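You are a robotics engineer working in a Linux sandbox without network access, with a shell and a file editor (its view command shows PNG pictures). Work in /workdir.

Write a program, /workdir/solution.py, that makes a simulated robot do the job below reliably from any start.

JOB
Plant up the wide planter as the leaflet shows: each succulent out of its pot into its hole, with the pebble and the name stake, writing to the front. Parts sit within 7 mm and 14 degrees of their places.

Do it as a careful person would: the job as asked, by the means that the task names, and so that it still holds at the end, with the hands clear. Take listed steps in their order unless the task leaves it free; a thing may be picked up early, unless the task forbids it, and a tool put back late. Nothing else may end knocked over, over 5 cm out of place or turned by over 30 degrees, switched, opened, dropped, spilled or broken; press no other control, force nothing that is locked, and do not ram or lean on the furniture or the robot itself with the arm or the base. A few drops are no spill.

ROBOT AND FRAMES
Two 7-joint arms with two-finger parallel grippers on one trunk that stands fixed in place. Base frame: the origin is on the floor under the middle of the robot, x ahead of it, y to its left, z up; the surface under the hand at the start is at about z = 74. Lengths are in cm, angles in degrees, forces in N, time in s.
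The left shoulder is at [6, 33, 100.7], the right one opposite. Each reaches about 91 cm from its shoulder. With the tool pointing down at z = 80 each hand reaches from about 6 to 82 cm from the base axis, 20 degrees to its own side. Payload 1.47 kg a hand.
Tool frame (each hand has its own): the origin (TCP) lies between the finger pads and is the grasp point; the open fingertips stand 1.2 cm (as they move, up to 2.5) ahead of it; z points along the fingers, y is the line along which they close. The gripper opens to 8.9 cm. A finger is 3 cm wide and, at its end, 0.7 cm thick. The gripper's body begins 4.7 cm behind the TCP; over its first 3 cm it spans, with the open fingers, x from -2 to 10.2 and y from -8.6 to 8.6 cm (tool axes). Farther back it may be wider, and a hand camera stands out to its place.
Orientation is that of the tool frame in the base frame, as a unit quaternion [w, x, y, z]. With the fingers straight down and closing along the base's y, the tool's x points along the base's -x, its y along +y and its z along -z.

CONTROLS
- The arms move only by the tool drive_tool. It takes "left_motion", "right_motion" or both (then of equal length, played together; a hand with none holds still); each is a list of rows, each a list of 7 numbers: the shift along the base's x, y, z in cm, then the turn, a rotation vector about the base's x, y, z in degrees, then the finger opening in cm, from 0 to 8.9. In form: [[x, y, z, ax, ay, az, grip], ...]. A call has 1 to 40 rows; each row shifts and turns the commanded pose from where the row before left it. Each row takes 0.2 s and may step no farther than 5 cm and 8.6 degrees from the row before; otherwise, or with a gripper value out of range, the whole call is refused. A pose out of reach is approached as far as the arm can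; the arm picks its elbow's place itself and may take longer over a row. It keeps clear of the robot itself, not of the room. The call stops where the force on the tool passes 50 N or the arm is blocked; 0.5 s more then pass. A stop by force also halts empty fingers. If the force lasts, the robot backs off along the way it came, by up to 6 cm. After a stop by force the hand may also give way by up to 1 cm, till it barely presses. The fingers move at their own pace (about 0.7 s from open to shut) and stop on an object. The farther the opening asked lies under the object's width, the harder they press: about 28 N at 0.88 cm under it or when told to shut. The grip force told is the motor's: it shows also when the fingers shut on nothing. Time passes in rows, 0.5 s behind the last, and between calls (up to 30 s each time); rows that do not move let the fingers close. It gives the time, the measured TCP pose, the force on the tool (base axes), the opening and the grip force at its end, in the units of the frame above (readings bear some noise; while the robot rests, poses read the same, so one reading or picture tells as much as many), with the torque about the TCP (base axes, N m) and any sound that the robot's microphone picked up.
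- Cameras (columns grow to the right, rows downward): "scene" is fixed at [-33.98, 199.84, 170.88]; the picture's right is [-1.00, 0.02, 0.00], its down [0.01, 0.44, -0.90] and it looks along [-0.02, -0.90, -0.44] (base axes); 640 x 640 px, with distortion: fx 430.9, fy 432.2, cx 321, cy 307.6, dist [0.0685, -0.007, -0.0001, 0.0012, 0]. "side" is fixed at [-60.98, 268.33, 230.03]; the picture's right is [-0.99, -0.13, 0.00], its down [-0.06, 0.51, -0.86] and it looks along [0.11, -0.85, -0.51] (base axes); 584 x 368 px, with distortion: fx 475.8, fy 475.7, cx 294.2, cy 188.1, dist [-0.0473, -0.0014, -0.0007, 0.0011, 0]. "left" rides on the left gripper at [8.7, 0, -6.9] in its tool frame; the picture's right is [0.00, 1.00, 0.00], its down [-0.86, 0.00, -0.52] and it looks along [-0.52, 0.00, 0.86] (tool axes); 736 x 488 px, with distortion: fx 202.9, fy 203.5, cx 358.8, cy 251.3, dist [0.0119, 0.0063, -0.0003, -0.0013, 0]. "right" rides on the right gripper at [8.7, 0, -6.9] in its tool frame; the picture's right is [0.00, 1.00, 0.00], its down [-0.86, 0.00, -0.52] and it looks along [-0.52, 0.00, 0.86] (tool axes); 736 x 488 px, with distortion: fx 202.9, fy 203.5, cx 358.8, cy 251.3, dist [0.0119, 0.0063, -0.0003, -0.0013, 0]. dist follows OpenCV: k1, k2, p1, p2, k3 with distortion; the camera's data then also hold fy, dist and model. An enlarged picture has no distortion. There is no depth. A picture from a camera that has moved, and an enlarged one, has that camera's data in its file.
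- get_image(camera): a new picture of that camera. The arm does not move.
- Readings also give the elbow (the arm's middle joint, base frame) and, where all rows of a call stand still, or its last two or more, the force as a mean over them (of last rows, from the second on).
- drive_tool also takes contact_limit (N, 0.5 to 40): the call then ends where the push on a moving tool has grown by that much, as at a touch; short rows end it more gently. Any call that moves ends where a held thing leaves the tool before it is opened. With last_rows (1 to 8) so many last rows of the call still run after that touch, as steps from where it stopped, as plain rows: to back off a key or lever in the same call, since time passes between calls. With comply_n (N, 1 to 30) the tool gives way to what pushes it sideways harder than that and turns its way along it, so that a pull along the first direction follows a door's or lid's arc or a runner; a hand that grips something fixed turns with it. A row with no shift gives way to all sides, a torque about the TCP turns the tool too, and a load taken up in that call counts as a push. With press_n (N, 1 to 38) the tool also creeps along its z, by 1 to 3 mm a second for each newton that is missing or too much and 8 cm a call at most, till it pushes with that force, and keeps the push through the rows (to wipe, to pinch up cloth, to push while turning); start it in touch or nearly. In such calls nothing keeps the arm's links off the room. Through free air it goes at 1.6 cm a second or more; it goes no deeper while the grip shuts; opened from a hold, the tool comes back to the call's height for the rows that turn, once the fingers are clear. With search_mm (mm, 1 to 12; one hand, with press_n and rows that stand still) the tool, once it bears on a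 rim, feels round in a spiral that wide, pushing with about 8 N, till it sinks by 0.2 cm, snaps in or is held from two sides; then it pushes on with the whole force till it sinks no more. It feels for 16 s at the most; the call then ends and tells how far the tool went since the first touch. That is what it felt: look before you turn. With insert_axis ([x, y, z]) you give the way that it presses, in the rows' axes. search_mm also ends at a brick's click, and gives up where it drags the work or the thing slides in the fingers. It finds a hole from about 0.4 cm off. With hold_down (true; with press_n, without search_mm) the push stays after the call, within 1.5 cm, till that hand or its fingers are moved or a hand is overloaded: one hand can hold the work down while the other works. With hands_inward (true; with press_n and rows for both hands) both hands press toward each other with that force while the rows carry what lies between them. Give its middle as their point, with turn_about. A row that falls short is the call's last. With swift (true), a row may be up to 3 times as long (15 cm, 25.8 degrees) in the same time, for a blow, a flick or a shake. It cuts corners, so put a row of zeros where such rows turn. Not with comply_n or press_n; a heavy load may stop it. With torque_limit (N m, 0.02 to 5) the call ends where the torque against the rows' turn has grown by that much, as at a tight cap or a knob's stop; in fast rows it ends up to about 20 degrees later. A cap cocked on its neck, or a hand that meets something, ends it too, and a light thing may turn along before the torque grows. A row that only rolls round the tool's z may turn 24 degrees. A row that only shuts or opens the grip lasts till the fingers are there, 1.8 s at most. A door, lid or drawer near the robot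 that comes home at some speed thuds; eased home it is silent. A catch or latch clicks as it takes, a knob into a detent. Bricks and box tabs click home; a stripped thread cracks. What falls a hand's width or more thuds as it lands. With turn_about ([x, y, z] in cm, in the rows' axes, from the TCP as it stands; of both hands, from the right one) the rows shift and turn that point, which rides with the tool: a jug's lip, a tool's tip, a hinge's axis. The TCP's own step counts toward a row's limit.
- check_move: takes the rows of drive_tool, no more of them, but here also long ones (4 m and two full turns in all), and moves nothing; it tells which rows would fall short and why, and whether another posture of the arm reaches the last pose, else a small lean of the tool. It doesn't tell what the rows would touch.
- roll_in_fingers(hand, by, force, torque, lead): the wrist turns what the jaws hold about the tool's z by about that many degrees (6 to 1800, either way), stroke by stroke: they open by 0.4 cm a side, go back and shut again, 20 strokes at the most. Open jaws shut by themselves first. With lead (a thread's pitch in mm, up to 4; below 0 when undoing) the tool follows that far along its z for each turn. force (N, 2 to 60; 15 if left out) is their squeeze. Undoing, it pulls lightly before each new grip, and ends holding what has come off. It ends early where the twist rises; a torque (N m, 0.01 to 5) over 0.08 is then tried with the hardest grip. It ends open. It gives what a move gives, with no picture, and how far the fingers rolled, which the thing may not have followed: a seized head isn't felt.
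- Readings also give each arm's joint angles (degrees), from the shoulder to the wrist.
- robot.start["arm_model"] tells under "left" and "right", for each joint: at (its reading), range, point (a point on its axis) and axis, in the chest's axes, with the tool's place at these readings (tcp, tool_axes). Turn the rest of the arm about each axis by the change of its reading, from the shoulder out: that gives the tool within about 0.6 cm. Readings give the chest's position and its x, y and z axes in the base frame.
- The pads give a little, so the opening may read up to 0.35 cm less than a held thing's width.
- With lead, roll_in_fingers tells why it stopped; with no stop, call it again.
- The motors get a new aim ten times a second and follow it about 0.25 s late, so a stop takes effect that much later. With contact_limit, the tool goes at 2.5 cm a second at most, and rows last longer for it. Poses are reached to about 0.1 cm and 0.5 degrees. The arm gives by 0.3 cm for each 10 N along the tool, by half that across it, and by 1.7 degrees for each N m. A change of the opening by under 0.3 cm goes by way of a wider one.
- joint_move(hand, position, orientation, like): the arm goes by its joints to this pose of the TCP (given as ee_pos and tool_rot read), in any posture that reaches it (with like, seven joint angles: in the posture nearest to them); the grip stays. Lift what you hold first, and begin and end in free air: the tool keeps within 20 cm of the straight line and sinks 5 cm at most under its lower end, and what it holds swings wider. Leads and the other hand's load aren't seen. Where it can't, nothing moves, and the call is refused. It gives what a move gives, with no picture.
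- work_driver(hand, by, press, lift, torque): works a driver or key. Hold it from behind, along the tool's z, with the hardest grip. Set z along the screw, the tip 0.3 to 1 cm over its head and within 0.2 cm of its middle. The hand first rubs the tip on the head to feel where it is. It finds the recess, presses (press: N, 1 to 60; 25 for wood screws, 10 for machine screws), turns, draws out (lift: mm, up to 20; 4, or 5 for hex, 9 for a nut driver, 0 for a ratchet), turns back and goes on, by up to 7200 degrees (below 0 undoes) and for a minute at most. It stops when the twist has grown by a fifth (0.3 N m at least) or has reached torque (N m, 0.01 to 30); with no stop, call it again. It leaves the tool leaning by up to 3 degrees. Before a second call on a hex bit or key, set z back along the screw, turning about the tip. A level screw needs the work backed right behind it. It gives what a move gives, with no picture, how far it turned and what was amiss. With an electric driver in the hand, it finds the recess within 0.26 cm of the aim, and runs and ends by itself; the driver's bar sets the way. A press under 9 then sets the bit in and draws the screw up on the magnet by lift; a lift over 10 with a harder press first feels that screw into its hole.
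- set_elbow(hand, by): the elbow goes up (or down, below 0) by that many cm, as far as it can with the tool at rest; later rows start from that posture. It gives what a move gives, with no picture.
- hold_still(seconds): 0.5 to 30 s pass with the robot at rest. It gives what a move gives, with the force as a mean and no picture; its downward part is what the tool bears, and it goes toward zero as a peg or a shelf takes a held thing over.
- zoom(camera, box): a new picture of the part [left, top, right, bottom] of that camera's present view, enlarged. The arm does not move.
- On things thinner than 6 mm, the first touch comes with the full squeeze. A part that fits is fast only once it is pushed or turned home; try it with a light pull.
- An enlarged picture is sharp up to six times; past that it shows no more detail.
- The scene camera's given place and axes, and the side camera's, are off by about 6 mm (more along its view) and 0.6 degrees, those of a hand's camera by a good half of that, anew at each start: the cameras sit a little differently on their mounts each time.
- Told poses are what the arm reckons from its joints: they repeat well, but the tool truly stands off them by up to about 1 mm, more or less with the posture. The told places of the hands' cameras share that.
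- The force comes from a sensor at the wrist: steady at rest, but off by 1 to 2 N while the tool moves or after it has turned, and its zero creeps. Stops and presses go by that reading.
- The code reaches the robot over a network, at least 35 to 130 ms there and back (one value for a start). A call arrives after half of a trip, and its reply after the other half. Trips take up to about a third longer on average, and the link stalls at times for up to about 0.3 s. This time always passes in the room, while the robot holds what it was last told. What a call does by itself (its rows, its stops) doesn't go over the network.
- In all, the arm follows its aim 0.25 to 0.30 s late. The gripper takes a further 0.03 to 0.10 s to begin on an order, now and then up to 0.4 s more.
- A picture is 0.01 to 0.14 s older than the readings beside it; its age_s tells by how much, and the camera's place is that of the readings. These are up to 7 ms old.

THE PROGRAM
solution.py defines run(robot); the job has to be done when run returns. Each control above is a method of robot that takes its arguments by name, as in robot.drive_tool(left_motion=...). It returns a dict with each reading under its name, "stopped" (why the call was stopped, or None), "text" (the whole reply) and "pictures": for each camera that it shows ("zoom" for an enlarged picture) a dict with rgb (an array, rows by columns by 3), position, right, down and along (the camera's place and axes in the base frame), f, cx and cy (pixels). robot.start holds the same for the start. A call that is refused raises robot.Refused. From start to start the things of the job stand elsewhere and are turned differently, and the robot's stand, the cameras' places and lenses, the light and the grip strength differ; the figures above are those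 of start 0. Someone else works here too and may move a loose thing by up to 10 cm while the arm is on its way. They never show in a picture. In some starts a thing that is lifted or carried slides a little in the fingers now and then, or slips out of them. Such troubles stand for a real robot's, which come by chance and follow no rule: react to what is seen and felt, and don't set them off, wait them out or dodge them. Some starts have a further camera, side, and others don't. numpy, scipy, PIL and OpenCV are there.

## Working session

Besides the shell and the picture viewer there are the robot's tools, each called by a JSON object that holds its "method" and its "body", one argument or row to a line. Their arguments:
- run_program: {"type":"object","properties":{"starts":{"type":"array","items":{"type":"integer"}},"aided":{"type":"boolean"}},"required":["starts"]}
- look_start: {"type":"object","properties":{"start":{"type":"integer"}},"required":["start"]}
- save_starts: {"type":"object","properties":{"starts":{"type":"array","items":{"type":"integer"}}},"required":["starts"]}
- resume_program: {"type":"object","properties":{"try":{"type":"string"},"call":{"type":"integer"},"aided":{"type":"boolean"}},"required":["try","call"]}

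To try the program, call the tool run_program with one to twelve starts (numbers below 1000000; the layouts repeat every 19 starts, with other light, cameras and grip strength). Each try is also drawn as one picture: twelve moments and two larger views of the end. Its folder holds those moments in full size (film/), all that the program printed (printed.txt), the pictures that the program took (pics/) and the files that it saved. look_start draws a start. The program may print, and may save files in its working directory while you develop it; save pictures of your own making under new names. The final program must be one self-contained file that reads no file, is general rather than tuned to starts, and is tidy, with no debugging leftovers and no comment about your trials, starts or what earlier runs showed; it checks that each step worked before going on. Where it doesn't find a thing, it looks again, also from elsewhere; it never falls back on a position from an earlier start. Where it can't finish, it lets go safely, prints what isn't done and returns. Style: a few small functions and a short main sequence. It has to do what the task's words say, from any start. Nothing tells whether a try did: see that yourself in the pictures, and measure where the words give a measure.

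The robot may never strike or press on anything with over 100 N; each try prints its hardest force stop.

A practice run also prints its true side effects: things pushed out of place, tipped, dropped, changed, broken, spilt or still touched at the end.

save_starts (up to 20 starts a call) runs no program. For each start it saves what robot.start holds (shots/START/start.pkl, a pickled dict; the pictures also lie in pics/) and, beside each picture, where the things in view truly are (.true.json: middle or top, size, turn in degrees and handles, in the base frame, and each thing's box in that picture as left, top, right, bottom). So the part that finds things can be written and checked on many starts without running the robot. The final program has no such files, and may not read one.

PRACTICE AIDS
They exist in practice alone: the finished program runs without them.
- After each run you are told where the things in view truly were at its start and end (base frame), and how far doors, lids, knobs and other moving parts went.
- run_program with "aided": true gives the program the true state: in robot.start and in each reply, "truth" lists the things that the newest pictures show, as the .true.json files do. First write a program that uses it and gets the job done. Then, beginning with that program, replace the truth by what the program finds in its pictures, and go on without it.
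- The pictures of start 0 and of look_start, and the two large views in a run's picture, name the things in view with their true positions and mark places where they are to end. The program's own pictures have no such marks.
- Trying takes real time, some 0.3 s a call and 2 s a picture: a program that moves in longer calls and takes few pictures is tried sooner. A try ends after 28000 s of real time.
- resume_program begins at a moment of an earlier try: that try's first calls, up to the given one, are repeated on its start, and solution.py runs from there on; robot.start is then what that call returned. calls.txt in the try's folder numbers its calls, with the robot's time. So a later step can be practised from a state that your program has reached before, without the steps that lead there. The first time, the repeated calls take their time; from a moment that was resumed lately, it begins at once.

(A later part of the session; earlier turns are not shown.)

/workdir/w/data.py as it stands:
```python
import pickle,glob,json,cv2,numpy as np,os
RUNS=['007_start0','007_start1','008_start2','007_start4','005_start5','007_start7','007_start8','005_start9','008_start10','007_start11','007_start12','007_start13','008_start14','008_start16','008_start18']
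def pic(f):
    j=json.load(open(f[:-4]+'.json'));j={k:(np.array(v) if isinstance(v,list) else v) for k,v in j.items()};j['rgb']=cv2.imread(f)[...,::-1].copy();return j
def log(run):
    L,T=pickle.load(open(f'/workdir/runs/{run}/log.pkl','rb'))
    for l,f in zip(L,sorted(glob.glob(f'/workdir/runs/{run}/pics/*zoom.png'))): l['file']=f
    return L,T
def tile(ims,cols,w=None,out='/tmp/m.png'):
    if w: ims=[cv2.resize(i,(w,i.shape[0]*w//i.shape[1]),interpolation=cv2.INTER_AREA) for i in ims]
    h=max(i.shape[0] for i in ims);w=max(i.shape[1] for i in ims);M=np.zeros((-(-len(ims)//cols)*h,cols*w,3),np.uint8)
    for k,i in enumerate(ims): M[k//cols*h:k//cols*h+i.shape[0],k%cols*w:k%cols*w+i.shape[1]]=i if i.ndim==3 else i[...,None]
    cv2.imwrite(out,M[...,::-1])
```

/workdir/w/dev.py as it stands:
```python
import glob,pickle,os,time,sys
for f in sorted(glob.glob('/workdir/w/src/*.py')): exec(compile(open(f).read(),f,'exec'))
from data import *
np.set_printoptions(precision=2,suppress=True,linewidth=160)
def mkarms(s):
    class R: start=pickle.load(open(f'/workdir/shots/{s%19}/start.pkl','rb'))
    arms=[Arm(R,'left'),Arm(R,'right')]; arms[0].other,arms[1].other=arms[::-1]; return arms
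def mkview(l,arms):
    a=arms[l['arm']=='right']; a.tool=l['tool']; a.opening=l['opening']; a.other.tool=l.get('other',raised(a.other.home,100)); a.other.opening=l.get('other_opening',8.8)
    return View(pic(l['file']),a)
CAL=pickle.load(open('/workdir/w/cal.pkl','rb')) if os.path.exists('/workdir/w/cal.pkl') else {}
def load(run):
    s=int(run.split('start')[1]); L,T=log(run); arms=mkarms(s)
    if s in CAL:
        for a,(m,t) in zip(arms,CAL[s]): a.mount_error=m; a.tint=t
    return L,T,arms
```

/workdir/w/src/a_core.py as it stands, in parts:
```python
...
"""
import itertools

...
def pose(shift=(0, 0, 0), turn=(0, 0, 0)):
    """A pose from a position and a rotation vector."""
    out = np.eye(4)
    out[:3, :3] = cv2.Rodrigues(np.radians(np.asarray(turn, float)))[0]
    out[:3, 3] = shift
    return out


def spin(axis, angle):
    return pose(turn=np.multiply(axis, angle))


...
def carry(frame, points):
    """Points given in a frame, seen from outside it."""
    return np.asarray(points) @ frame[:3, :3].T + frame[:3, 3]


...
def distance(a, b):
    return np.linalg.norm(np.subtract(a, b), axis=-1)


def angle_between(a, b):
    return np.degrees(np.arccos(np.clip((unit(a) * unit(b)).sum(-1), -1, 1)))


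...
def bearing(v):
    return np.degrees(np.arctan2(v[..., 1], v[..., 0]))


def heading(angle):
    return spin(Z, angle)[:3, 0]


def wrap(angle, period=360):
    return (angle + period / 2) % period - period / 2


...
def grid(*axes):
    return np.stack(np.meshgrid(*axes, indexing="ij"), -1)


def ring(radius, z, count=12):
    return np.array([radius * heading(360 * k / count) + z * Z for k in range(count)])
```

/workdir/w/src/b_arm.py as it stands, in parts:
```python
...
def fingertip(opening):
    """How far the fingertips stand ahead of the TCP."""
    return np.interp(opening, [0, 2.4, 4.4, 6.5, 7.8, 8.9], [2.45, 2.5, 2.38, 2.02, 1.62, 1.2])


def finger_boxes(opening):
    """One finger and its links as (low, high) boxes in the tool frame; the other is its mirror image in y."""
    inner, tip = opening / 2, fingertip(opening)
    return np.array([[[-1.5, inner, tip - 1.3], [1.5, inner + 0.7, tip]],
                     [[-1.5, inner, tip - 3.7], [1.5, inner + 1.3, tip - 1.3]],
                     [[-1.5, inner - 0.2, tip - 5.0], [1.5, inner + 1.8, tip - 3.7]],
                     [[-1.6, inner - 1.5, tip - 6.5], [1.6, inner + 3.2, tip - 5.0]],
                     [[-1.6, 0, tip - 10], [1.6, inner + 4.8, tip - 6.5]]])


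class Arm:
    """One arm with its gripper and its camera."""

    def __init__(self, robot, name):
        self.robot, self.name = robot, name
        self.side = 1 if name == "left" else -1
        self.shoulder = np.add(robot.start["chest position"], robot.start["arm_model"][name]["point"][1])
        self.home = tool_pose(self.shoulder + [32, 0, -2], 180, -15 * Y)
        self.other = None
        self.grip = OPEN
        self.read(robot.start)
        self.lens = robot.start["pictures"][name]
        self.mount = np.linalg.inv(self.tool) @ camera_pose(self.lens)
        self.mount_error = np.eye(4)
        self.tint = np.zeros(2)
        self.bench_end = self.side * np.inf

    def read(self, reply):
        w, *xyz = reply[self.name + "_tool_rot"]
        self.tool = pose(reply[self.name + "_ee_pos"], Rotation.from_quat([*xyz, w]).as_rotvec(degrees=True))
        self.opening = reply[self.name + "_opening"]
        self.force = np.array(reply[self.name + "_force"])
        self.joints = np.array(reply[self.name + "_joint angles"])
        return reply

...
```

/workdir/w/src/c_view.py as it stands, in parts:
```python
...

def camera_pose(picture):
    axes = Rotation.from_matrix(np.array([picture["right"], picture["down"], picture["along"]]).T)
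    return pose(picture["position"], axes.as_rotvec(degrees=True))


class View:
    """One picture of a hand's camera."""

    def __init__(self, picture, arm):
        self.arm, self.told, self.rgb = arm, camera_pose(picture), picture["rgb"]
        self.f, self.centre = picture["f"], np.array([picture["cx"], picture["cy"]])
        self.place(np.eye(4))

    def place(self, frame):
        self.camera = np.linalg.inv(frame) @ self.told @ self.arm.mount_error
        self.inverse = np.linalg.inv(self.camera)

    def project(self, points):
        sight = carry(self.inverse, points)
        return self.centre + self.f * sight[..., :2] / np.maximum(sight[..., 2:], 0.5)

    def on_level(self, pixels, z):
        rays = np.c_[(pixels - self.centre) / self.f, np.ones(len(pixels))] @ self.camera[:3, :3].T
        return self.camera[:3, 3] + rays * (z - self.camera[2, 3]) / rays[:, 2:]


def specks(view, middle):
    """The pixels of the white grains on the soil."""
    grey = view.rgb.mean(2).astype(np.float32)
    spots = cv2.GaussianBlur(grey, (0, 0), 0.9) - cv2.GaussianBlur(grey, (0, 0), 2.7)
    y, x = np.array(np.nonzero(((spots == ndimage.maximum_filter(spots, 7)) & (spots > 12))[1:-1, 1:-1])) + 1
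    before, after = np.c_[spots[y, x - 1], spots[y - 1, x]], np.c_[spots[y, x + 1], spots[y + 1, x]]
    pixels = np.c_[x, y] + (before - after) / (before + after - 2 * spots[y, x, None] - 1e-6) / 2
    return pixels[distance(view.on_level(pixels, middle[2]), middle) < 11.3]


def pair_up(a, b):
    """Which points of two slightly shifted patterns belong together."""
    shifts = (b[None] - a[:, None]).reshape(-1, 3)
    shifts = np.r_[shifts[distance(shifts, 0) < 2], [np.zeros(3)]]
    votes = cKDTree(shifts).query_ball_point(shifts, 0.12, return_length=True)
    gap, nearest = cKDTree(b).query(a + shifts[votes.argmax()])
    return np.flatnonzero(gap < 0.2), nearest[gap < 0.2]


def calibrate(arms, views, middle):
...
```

View /tmp/m.png

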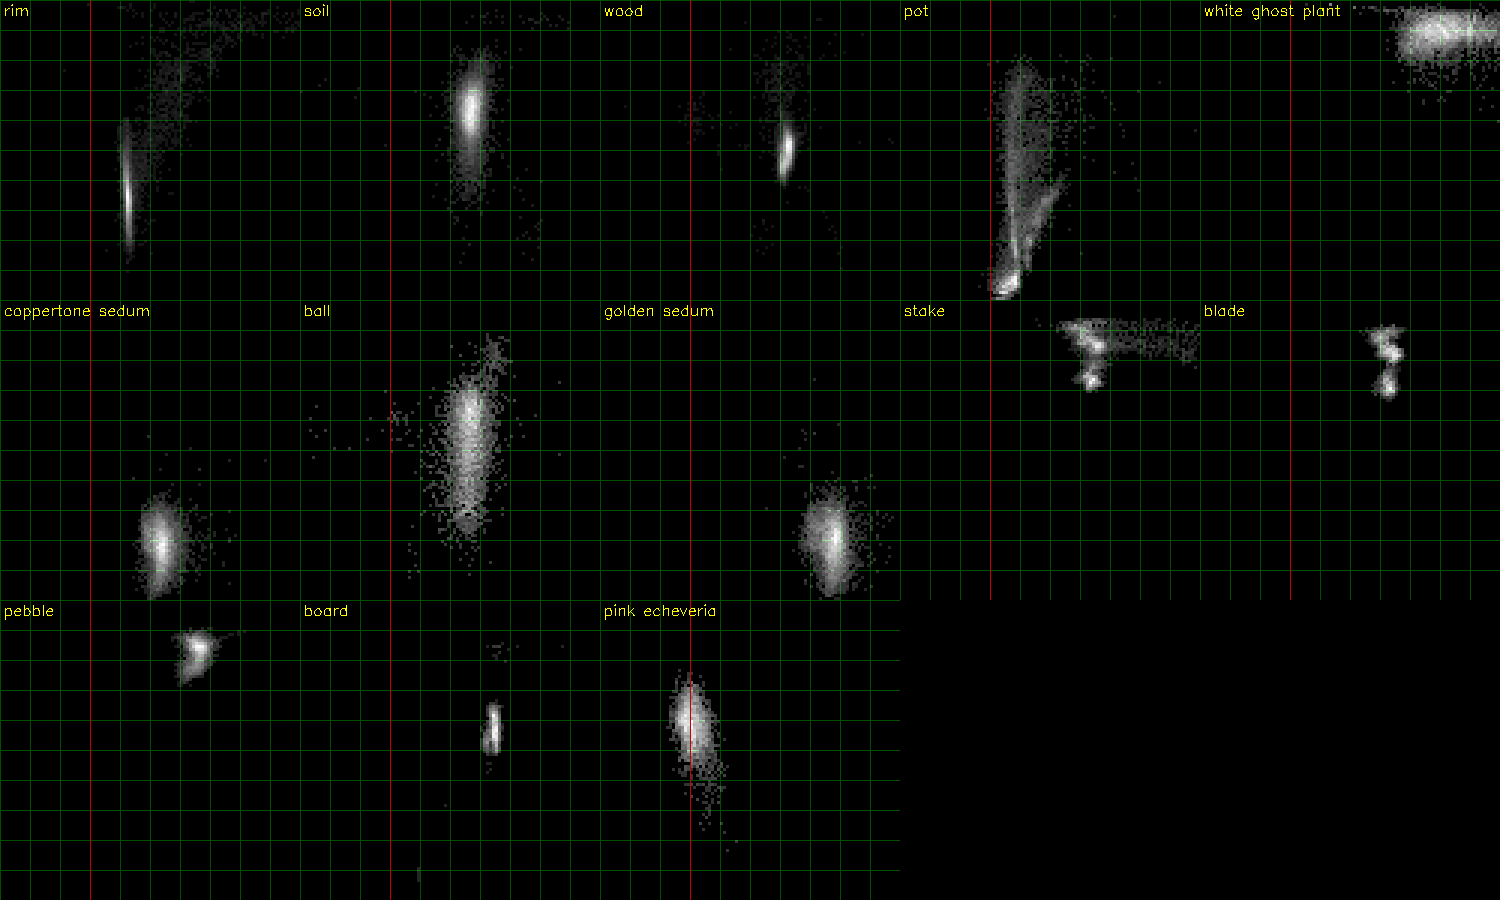

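```bash
cd /workdir/w && python - <<'E'
s=open('src/b_arm.py').read()
a=s.index('def finger_boxes'); b=s.index('class Arm')
s=s[:a]+'''def hand_boxes(opening):
    """Fingers, links, body, camera and wrist as (low, high) boxes in the tool frame."""
    inner, tip = opening / 2, fingertip(opening)
    finger = np.array([[[-1.5, inner, tip - 1.3], [1.5, inner + 0.7, tip]],
                       [[-1.5, inner, tip - 3.7], [1.5, inner + 1.3, tip - 1.3]],
                       [[-1.5, inner - 0.2, tip - 5.0], [1.5, inner + 1.8, tip - 3.7]],
                       [[-1.6, inner - 1.5, tip - 6.5], [1.6, inner + 3.2, tip - 5.0]],
                       [[-1.6, 0, tip - 10], [1.6, inner + 4.8, tip - 6.5]]])
    rest = [[[-2.5, -5, -9], [2.5, 5, -4.7]], [[0, -4.5, -12], [10.2, 4.5, -5.5]], [[-4.5, -5, -25], [4.5, 5, -9]]]
    return np.concatenate([finger, np.sort(finger * [1, -1, 1], axis=1), rest])


'''+s[b:]
open('src/b_arm.py','w').write(s)
s=open('src/a_core.py').read()
s=s.replace('''def ring(radius''','''def block(low, high, step=np.inf):
    """Points that fill a box; without a step, its corners."""
    return grid(*[np.linspace(a, b, int((b - a) / step) + 2) for a, b in zip(low, high)]).reshape(-1, 3)


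def ring(radius''')
open('src/a_core.py','w').write(s)
s=open('src/c_view.py').read()
a=s.index('class View'); b=s.index('def specks')
s=s[:a].replace('def camera_pose','''# Ranges of hue, saturation and brightness, once the picture is scaled so that the bench has the colour WOOD.
WOOD = np.array([1, 0.78, 0.52])
COLOURS = {
    "wood": [(26, 40), (0.33, 0.72), (0.42, 9)],
    "red": [(-2, 19), (0.45, 1), (0.15, 9)],
    "dark": [(-90, 270), (0, 1), (0, 0.36)],
    "pale": [(-90, 270), (0, 0.32), (0.6, 9)],
    "white": [(41, 130), (0, 0.25), (0.33, 9)],
    "copper": [(18, 32), (0.69, 1), (0.3, 9)],
    "golden": [(39, 60), (0.6, 1), (0.2, 9)],
    "green": [(68, 130), (0.35, 1), (0.1, 9)],
    "blue": [(160, 230), (0.13, 1), (0.12, 9)],
    "purple": [(-85, -14), (0.24, 1), (0.1, 9)],
    "pink": [(-13, 7), (0.25, 0.6), (0.3, 9)],
}


def camera_pose''')+'''class View:
    """One picture of a hand's camera, with both hands masked out."""

    def __init__(self, picture, arm):
        self.arm, self.told, self.rgb = arm, camera_pose(picture), picture["rgb"]
        self.f, self.centre = picture["f"], np.array([picture["cx"], picture["cy"]])
        self.size = np.array(self.rgb.shape[1::-1])
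        self.sums = {}
        self.relative_to(np.eye(4))
        self.clear = np.pad(np.ones(self.size[::-1] - 2, np.uint8), 1)
        for hand in (arm, arm.other):
            for low, high in hand_boxes(hand.opening):
                corners = carry(hand.tool, block(low - 0.1, high + 0.1))
                if carry(self.inverse, corners)[:, 2].min() > 0.5:
                    cv2.fillConvexPoly(self.clear, cv2.convexHull(self.project(corners).astype(np.int32)), 0)

    def relative_to(self, frame):
        """Sets the frame in which points are given."""
        self.camera = np.linalg.inv(frame) @ self.told @ self.arm.mount_error
        self.inverse, self.eye = np.linalg.inv(self.camera), self.camera[:3, 3]
        return self

    def project(self, points):
        sight = carry(self.inverse, points)
        return self.centre + self.f * sight[..., :2] / np.maximum(sight[..., 2:], 0.5)

    def on_level(self, pixels, z):
        rays = np.c_[(pixels - self.centre) / self.f, np.ones(len(pixels))] @ self.camera[:3, :3].T
        return self.eye + rays * (z - self.eye[2]) / rays[:, 2:]

    def sample(self, image, points):
        pixels = np.clip(self.project(points).round(), 0, self.size - 1).astype(int)
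        return image[pixels[..., 1], pixels[..., 0]]

    @functools.cached_property
    def hsv(self):
        balanced = cv2.GaussianBlur(self.rgb * self.arm.gains, (0, 0), 0.8).astype(np.float32)
        hue, saturation, value = cv2.split(cv2.cvtColor(balanced, cv2.COLOR_RGB2HSV))
        wood = value[(abs(hue - 34) < 4) & (abs(saturation - 0.5) < 0.13) & (value > np.percentile(value, 95) / 2.5)]
        return cv2.merge([(hue + 90) % 360 - 90, saturation, value / np.median(wood if len(wood) > 500 else value)])

    def mask(self, colour):
        low, high = zip(*COLOURS[colour])
        return cv2.inRange(self.hsv, low, high) & self.clear

    def gather(self, likes, corners):
        """Adds up the weights of the colours within a convex solid's outline."""
        key = tuple(likes.items())
        if key not in self.sums:
            self.sums[key] = sum(np.float32(weight) * self.mask(colour) for colour, weight in key).cumsum(1)
        x, y = cv2.convexHull(self.project(corners).astype(np.float32))[:, 0].T
        rows = np.arange(max(int(y.min()) + 1, 0), min(int(y.max()) + 1, self.size[1]))
        rise = np.roll(y, -1) - y + 1e-9
        cuts = x + (rows[:, None] - y) * ((np.roll(x, -1) - x) / rise)
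        ends = np.array([cuts[:, rise < 0].max(1, initial=0), cuts[:, rise > 0].min(1)])
        left, right = self.sums[key][rows, ends.clip(0, self.size[0] - 1).astype(int)]
        return float((right - left).sum())


def votes(views, colour, points):
    """The share of the views that show each point in the colour."""
    shown = sum(view.sample(view.mask(colour), points) for view in views)
    return shown / (sum(view.sample(view.clear, points) for view in views) + 0.5)


def agreement(solids, frame, views, near):
    """How well solids at a pose explain the views: about the matching area, in square cm at the place near."""
    return np.mean([sum(view.gather(likes, carry(frame, corners)) for corners, likes in solids)
                    * (distance(view.eye, near) / view.f) ** 2 for view in views])


def refine(solids, frame, views, steps):
    """The best pose nearby; steps are the first shifts and turns to try, 0 for those that stay fixed."""
    moves = np.diag(steps)[np.nonzero(steps)]

    def moved(amounts):
        shift, turn = np.split(amounts @ moves, 2)
        return pose(frame[:3, 3] + shift, turn) @ pose(-frame[:3, 3]) @ frame

    best = np.zeros(len(moves))
    for size in (1, -0.4):
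        simplex = best + size * np.eye(len(moves) + 1, len(moves), -1)
        best = minimize(lambda amounts: -agreement(solids, moved(amounts), views, frame[:3, 3]), best,
                        method="Nelder-Mead", options=dict(initial_simplex=simplex, xatol=0.03, fatol=0.02)).x
    return moved(best)


'''+s[b:]
open('src/c_view.py','w').write(s)
s=open('src/a_core.py').read().replace('import itertools','import functools\nimport itertools'); open('src/a_core.py','w').write(s)
s=open('src/b_arm.py').read().replace('self.tint = np.zeros(2)','self.gains = np.ones(3)'); open('src/b_arm.py','w').write(s)
s=open('dev.py').read().replace('a.tint=t','a.gains=np.exp([.25-t[0],0,-.40-t[1]])')+'''N=['white ghost plant','coppertone sedum','purple aeonium','dwarf aloe','pink echeveria','blue chalk senecio','golden sedum']
def draw(v,solids,F,im=None,col=(0,255,255)):
    im=v.rgb.copy() if im is None else im
    for c,_ in solids: cv2.polylines(im,[cv2.convexHull((v.project(carry(F,c))*16).astype(np.int32))],True,col,1,cv2.LINE_AA,4)
    return im
def crop(v,im,P,r,out=300):
    uv=v.project(np.array(P)); k=out/2/(r*v.f/carry(v.inverse,P)[2]); return cv2.warpAffine(im,np.array([[k,0,out/2-k*uv[0]],[0,k,out/2-k*uv[1]]]),(out,out))
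'''; open('dev.py','w').write(s)
E
cat > t.py <<'E'
from dev import *
COL=dict(zip(N,['white','copper','purple','green','pink','blue','golden']))
def octa(h,c,z): return np.vstack([block([-h,c-h,z],[h,h-c,z]),block([c-h,-h,z],[h-c,h,z])])[::2]
def ball(p): return np.vstack([octa(p[0],p[1],0),octa(p[2],p[3],p[4]),octa(p[5],p[6],p[7])])
def ros(q): return np.vstack([ring(q[0],q[1]),ring(q[2],q[3]),ring(q[4],q[5])])
BL={'dark':1,'wood':-1}
S=[]
for run in RUNS[:12]:
    L,T,arms=load(run)
    for n in N:
        t=T[n]; vs=[mkview(l,arms) for l in L if l['tag']==n]
        if len(vs)<3 or t['tilt']>2 or t['foot_top_z'][0]>75 and n!=N[0] or sum(s[0]==n for s in S)>=3: continue
        S.append([n,pose([*t['centre'][:2],t['foot_top_z'][0]],(t['yaw']+90)*Z),vs,[.3,.3,0,0,0,0]])
L,T,arms=load('010_start0')
for k in range(7):
    ls=L[9*k+2:9*k+5]; n=ls[0]['tag']
    if n not in N: continue
    t=ls[1]['T'][n]; S.append([n,pose([*t['centre'][:2],t['foot_top_z'][0]],(t['yaw']+90)*Z),[mkview(l,arms) for l in ls],[.3,.3,0,2,2,0]])
p=np.array([1.7,.3,2.1,.4,4.4,1.7,.5,5.2]); Q={n:np.array([1.2,5.8,2.2,6.8,1,8.2]) for n in N}
lk=lambda n:{COL[n]:1,'wood':-1,'dark':-.3,'red':-.5}
for it in range(2):
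    for s in S: s[1]=refine([(ball(p),BL),(ros(Q[s[0]]),{COL[s[0]]:.1})],s[1],s[2],s[3])
    r=minimize(lambda p:-sum(agreement([(ball(p),BL)],F,vs,F[:3,3])*(3 if st[3] else 1) for n,F,vs,st in S if (n!=N[0] or st[3]) and n[:2] not in('pu','dw')),p,method='Powell',options=dict(xtol=.01,maxiter=3)); p=r.x; print(p,r.fun)
for n in N:
    for s in S:
        for v in s[2]: v.sums={}; 
        if s[0]==n:
            for v in s[2]: v.sums[(('x',1),)]=(v.mask(COL[n])*1.6-.6*v.clear).astype(np.float32).cumsum(1)
    r=minimize(lambda q:-sum(agreement([(ros(q),{'x':1})],F,vs,F[:3,3]) for m,F,vs,st in S if m==n),Q[n],method='Powell',options=dict(xtol=.01,maxiter=4)); Q[n]=r.x; print(n,r.x)
tile([crop(v,draw(v,[(ball(p),0),(ros(Q[n]),0)],F,(255*(v.rgb/255)**.6).astype(np.uint8)),F[:3,3]+4*Z,5.5) for n,F,vs,st in S[-6:] for v in vs],6)
E
time python t.py
```

```text
[1.85 0.5  2.11 0.44 4.54 1.16 0.61 7.87] -577.1760872180112
[1.85 0.5  2.11 0.44 4.54 1.15 0.61 7.93] -580.2503643134601
white ghost plant [0.35 7.18 2.22 6.92 0.76 8.07]
coppertone sedum [1.4  5.86 2.2  6.9  1.14 8.2 ]
purple aeonium [0.96 7.3  2.46 6.59 1.24 8.13]
dwarf aloe [0.73 5.76 1.67 6.98 1.37 8.35]
pink echeveria [ 2.21  6.15  2.28  7.05 -0.42  8.26]
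blue chalk senecio [0.88 5.79 1.95 7.25 1.59 8.47]
golden sedum [1.4  5.86 2.18 7.   1.16 8.27]
real	0m22.536s
user	0m21.277s
sys	0m1.548s
```

View /tmp/m.png

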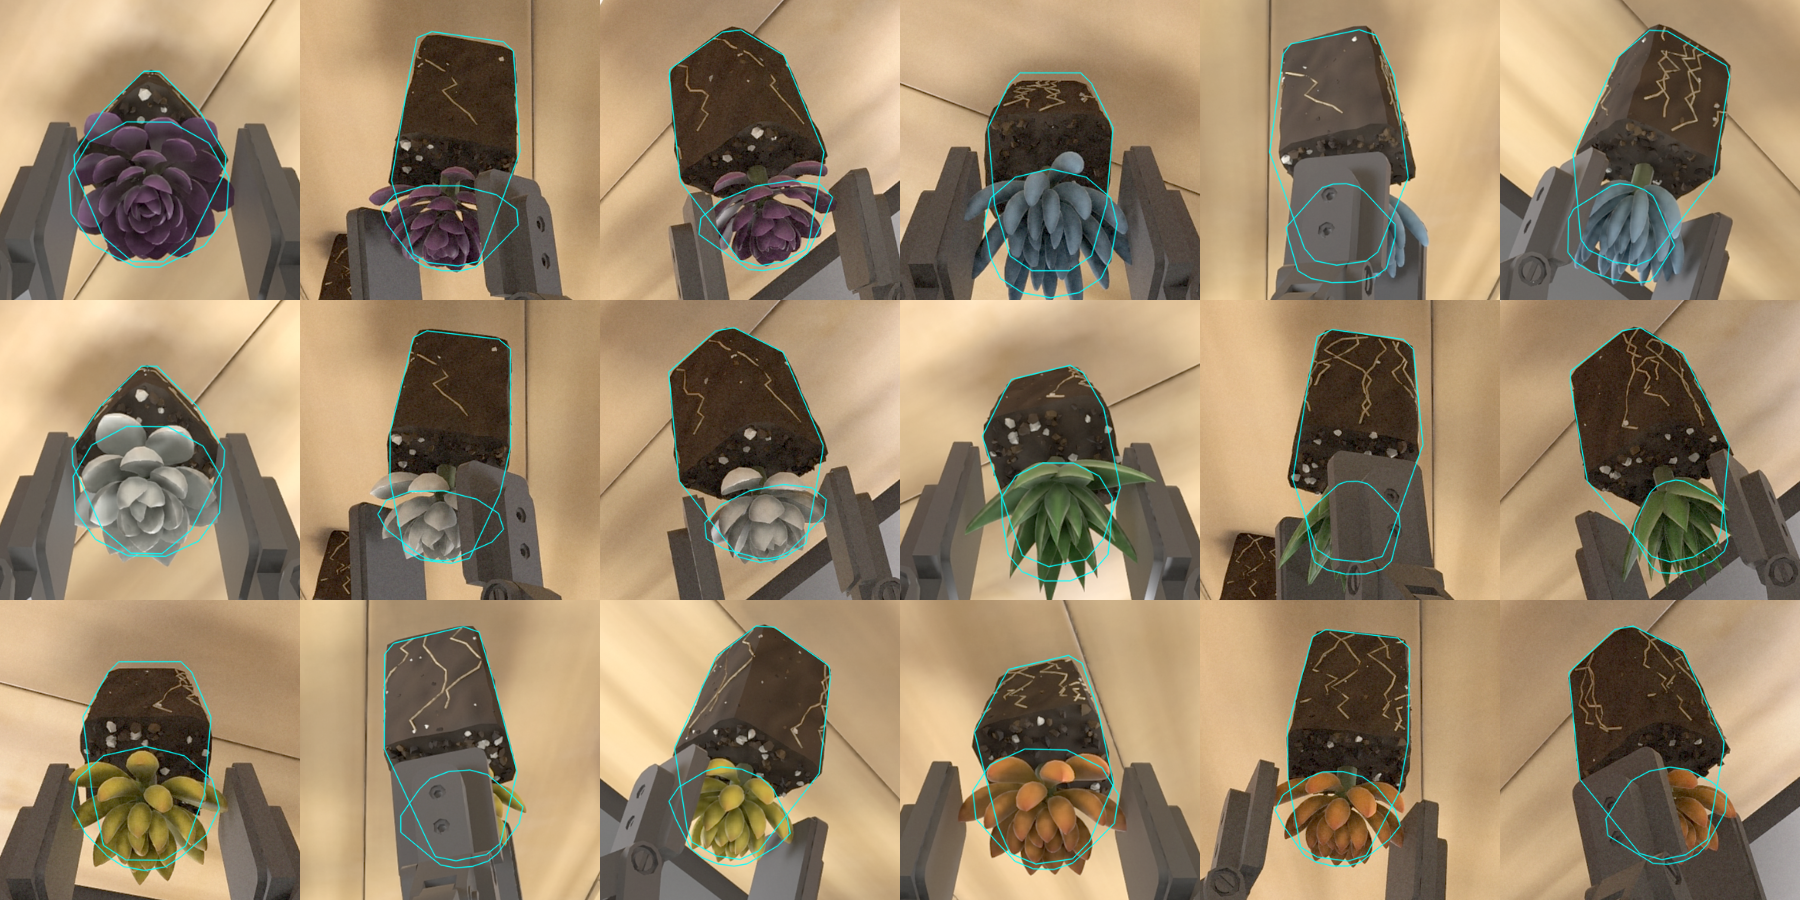

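```bash
cd /workdir/w && cat > src/d_parts.py <<'E'


# ---------------------------------------------------------------- the kit

SOIL, RIM, RIM_INSIDE, RIM_OUTSIDE = 6.6, 7.9, 12.5, 13.1
ROOT_DEPTH = 6.8


def chamfered(half, corner, z):
    return np.vstack([block([-half, corner - half, z], [half, half - corner, z]),
                      block([corner - half, -half, z], [half - corner, half, z])])[::2]


# A solid is a convex body's corners and the weights of the colours expected and not expected on it.
PLANTER = [(ring(RIM_OUTSIDE, RIM, 60), {"red": 1, "wood": -1}), (ring(RIM_INSIDE, RIM, 60), {"red": -1, "wood": 1}),
           (block([-13.05, -2, RIM - 0.5], [-12.4, 2, RIM]), {"pale": 1, "red": -1})]
ROOT_BALL = (np.vstack([chamfered(1.8, 0.45, 0), chamfered(2.11, 0.42, 4.5), chamfered(1.6, 0.5, 5)]) - ROOT_DEPTH * Z,
             {"dark": 1, "wood": -1, "pale": -0.3, "red": -0.2})
POT = (np.vstack([chamfered(2.1, 0.3, -0.3), chamfered(2.55, 0.3, 5.5)]) - ROOT_DEPTH * Z,
       {"dark": 0.5, "red": 0.5, "wood": -1.5})
ROSETTE = np.vstack([ring(1.2, -0.9), ring(2.2, 0.1), ring(1.2, 1.45)])
PALE = {"pale": 1, "wood": -1, "dark": -0.5, "red": -0.5}


class Part:
    """A part of the kit. Its frame has its origin where it is gripped, and z up when it is in place."""

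    def __init__(self, name, colour, x, y):
        self.name, self.colour = name, colour
        self.seat = pose([x, y, SOIL - self.sinks + self.depth])
        self.frame = None

    def fit(self, views, point):
        """The pose near a point that explains the views best."""
        leans = [tilt * heading(azimuth) for tilt in range(0, 100, self.step)
                 for azimuth in np.linspace(0, 360, 1 + int(360 * np.sin(np.radians(tilt)) / self.step), endpoint=False)]
        frames = [pose(point, lean) @ spin(Z, yaw) for lean in leans for yaw in range(0, self.period, 30)]
        frames.sort(key=lambda frame: -agreement(self.solids, frame, views, point))
        fits = [(solids, refine(solids, frame, views, steps)) for solids, frame, steps in self.guesses(frames)]
        return max(fits, key=lambda fit: agreement(*fit, views, point))[1]

    def guesses(self, frames):
        return [(self.solids, frame, [0.5, 0.5, 0.5, 8, 8, 15]) for frame in frames[:2]]


class Plant(Part):
    depth, sinks, radius, step, period = ROOT_DEPTH, 4.4, 2.0, 22, 90

    def __init__(self, name, colour, x, y):
        super().__init__(name, colour, x, y)
        self.solids = [(ROSETTE, {colour: 1, "wood": -0.5, "red": -0.2, "dark": -0.2}), ROOT_BALL]

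    def guesses(self, frames):
        potted = [([self.solids[0], POT], pose(frames[0][:3, 3]), [0.5, 0.5, 0.5, 0, 0, 20])]
        return super().guesses(frames) + potted


class Stake(Part):
    depth, sinks, radius, step, period = 8.45, 3.0, 1.0, 15, 180
    solids = [(block([-0.15, -2.2, -1.15], [0.15, 2.2, 1.15]), PALE),
              (np.vstack([block([-0.15, -0.6, -7.4], [0.15, 0.6, -1.15]), block([-0.15, -0.3, -8.45], [0.15, 0.3, -8])]), PALE)]


class Pebble(Part):
    depth, sinks, radius, step, period = 1.1, 0.5, 1.0, 180, 30
    solids = [(np.vstack([ring(1.2 * np.cos(a), 1.1 * np.sin(a)) for a in np.linspace(-1.3, 1.3, 7)]), PALE)]

    def guesses(self, frames):
        return [(self.solids, frames[0], [0.4, 0.4, 0.4, 0, 0, 0])]


def leaflet():
    """The parts in the order of the leaflet's steps, with their places: x to the back of the planter, y to its left."""
    return [Plant("purple aeonium", "purple", 6.6, -3.6), Plant("blue chalk senecio", "blue", 6.6, 3.6),
            Plant("white ghost plant", "white", 0, -7.3), Plant("dwarf aloe", "green", 0, 0),
            Plant("golden sedum", "golden", 0, 7.3),
            Stake("name stake", "pale", 10.7, 0), Pebble("river pebble", "pale", -10.6, 0),
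            Plant("coppertone sedum", "copper", -6.6, -3.6), Plant("pink echeveria", "pink", -6.6, 3.6)]


def blobs(part, views, low, high, count=4, cell=0.5):
    """The places where the views agree on a patch of the part's colour and size, best first."""
    points = grid(*[np.arange(a, b, step) for a, b, step in zip(low, high, [cell, cell, 1])])
    share = votes(views, part.colour, points) ** 2
    inner, outer = [ndimage.gaussian_filter(share, np.array([k, k, 0]) * part.radius / cell) for k in (0.5, 2.5)]
    strength = inner - 2 * outer
    peaks = (strength == ndimage.maximum_filter(strength, (9, 9, 13))) & (strength > 0.02)
    order = np.argsort(-strength[peaks])[:count]
    return points[peaks][order], strength[peaks][order]
E
cat > t.py <<'E'
from dev import *
ims=[]
for run in RUNS[int(sys.argv[1])::2]:
    L,T,arms=load(run)
    for p in leaflet():
        n=p.name; t=T[n]; vs=[mkview(l,arms) for l in L if l['tag']==n]
        if len(vs)<3: continue
        t0=time.time(); c=np.array(t['centre'])
        P,S=blobs(p,vs,[c[0]-6,c[1]-6,74.2],[c[0]+6,c[1]+6,88])
        if not len(P): print(run,n,'NONE'); continue
        k=0 if isinstance(p,Plant) else distance(P[:,:2],c[:2]).argmin()
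        F=p.fit(vs,P[k]); h=t['size'][2]
        e=carry(F,[0,0,h/2-p.depth])-c; tilt=angle_between(F[:3,2],Z); dy=wrap(bearing(F[:3,0])-t['yaw'],90) if t['tilt']<10 and n[0]!='r' else 0
        cover=[np.mean(v.sample(v.mask(p.colour),carry(F,np.vstack([p.solids[0][0]*k for k in (.2,.4,.6,.8)])))) for v in vs]
        bad=abs(e).max()>.45 or abs(tilt-t['tilt'])>5 or abs(dy)>6 or np.mean(cover)<.6
        print('BAD' if bad else 'ok',run[9:],n[:6],e,'tilt %.0f/%d yaw %.0f'%(tilt,t['tilt'],dy),S,np.array(cover),'%.1fs'%(time.time()-t0))
        if bad: ims+=[crop(v,draw(v,p.solids,F,(255*(v.rgb/255)**.7).astype(np.uint8)),c,7,200) for v in vs]
pickle.dump(ims,open('/tmp/ims%s.pkl'%sys.argv[1],'wb'))
E
export OMP_NUM_THREADS=1 OPENBLAS_NUM_THREADS=1; (python t.py 0 > /tmp/o0 & python t.py 1 > /tmp/o1; wait); head -9 /tmp/o0; cat /tmp/o0 /tmp/o1 | grep -vc ^BAD;  cat /tmp/o0 /tmp/o1 | grep -v ^ok
```

```text
ok 0 purple [-0.04 -0.2   0.23] tilt 4/0 yaw 2 [0.39 0.16 0.15] [0.83 0.83 0.9 ] 0.8s
BAD 0 blue c [ 0.01 -0.11  1.  ] tilt 7/0 yaw -6 [0.44 0.08 0.05] [0.96 0.93 0.89] 0.6s
ok 0 white  [ 0.08 -0.14  0.11] tilt 0/0 yaw 1 [0.36 0.11 0.05] [0.77 0.85 0.87] 0.6s
ok 0 dwarf  [0.15 0.04 0.36] tilt 2/0 yaw -1 [0.36 0.14 0.1  0.02] [0.92 0.87 0.81] 0.5s
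ok 0 golden [-0.09 -0.04  0.15] tilt 1/0 yaw -1 [0.44 0.22 0.03 0.03] [0.93 0.87 0.92] 0.6s
ok 0 name s [ 0.01 -0.06  0.18] tilt 2/3 yaw -0 [0.4  0.28 0.17 0.13] [1.   0.88 1.  ] 0.7s
ok 0 river  [-0.1  -0.03  0.11] tilt 0/0 yaw 0 [0.52 0.45 0.27 0.23] [1. 1. 1.] 0.1s
ok 0 copper [-0.1  -0.03 -0.04] tilt 2/0 yaw 1 [0.41 0.21 0.05] [0.83 0.83 0.91] 0.6s
ok 0 pink e [ 0.04 -0.39 -0.09] tilt 83/85 yaw 0 [0.32 0.17 0.08] [0.94 0.8  0.77] 0.8s
117
BAD 0 blue c [ 0.01 -0.11  1.  ] tilt 7/0 yaw -6 [0.44 0.08 0.05] [0.96 0.93 0.89] 0.6s
BAD 5 golden [1.43 4.24 4.25] tilt 115/18 yaw 0 [0.39 0.15 0.03 0.02] [0.74 0.48 0.72] 0.7s
BAD 5 pink e [ 0.04 -0.27  0.38] tilt 52/82 yaw 0 [0.29] [0.62 0.81 0.8 ] 0.7s
BAD 8 blue c [ 0.26 -0.32 -0.04] tilt 77/86 yaw 0 [0.39 0.26 0.2  0.08] [0.99 0.98 0.99] 0.6s
BAD 10 copper [0.06 0.27 0.29] tilt 9/0 yaw -22 [0.38 0.14 0.04] [0.9 0.9 0.9] 0.7s
BAD 12 white  [ 0.09 -0.26 -0.05] tilt 6/0 yaw 0 [0.3  0.13 0.03 0.02] [0.85 0.81 0.64] 0.6s
BAD 12 dwarf  [-0.16  0.    0.98] tilt 10/0 yaw -12 [0.36 0.1  0.04 0.04] [0.89 0.9  0.85] 0.6s
BAD 14 white  [ 0.16 -0.09  0.03] tilt 7/0 yaw -3 [0.3  0.18 0.02] [0.83 0.73 0.55] 0.6s
BAD 14 dwarf  [-0.04 -0.07  0.61] tilt 4/0 yaw 1 [0.37 0.2  0.04 0.04] [0.88 0.86 0.9 ] 0.6s
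BAD 1 white  [ 0.33 -0.16 -0.06] tilt 7/0 yaw 1 [0.42 0.08 0.04 0.02] [0.88 0.89 0.88] 0.7s
BAD 1 pink e [ 0.16 -0.23  0.64] tilt 55/82 yaw 0 [0.3] [0.65 0.83 0.9 ] 0.6s
BAD 4 white  [ 0.15 -0.12  0.07] tilt 7/0 yaw -2 [0.37 0.13 0.04 0.02] [0.86 0.81 0.79] 0.7s
BAD 4 pink e [-0.12 -0.78  0.18] tilt 17/0 yaw 3 [0.41] [0.92 0.94 0.78] 0.9s
BAD 7 white  [ 0.19 -0.06  0.04] tilt 8/0 yaw 2 [0.39 0.1  0.1  0.02] [0.9 0.9 0.9] 0.8s
BAD 7 pink e [-0.13 -0.44 -0.01] tilt 5/0 yaw -0 [0.35 0.04] [0.97 0.88 0.61] 0.7s
BAD 11 dwarf  [ 1.04 -3.8   3.67] tilt 107/18 yaw 0 [0.36 0.14 0.1  0.04] [0.83 0.7  0.73] 0.6s
BAD 11 golden [1.5  4.27 3.66] tilt 114/32 yaw 0 [0.34 0.18 0.04 0.02] [0.84 0.85 0.73] 0.5s
BAD 11 copper [ 0.23 -0.01  0.11] tilt 11/0 yaw 26 [0.4  0.15 0.04] [0.83 0.87 0.92] 0.7s
```

```bash
cd /workdir/w && python -c "
from data import *
tile(pickle.load(open('/tmp/ims0.pkl','rb'))+pickle.load(open('/tmp/ims1.pkl','rb')),9)"
```

```text
(no output)
```

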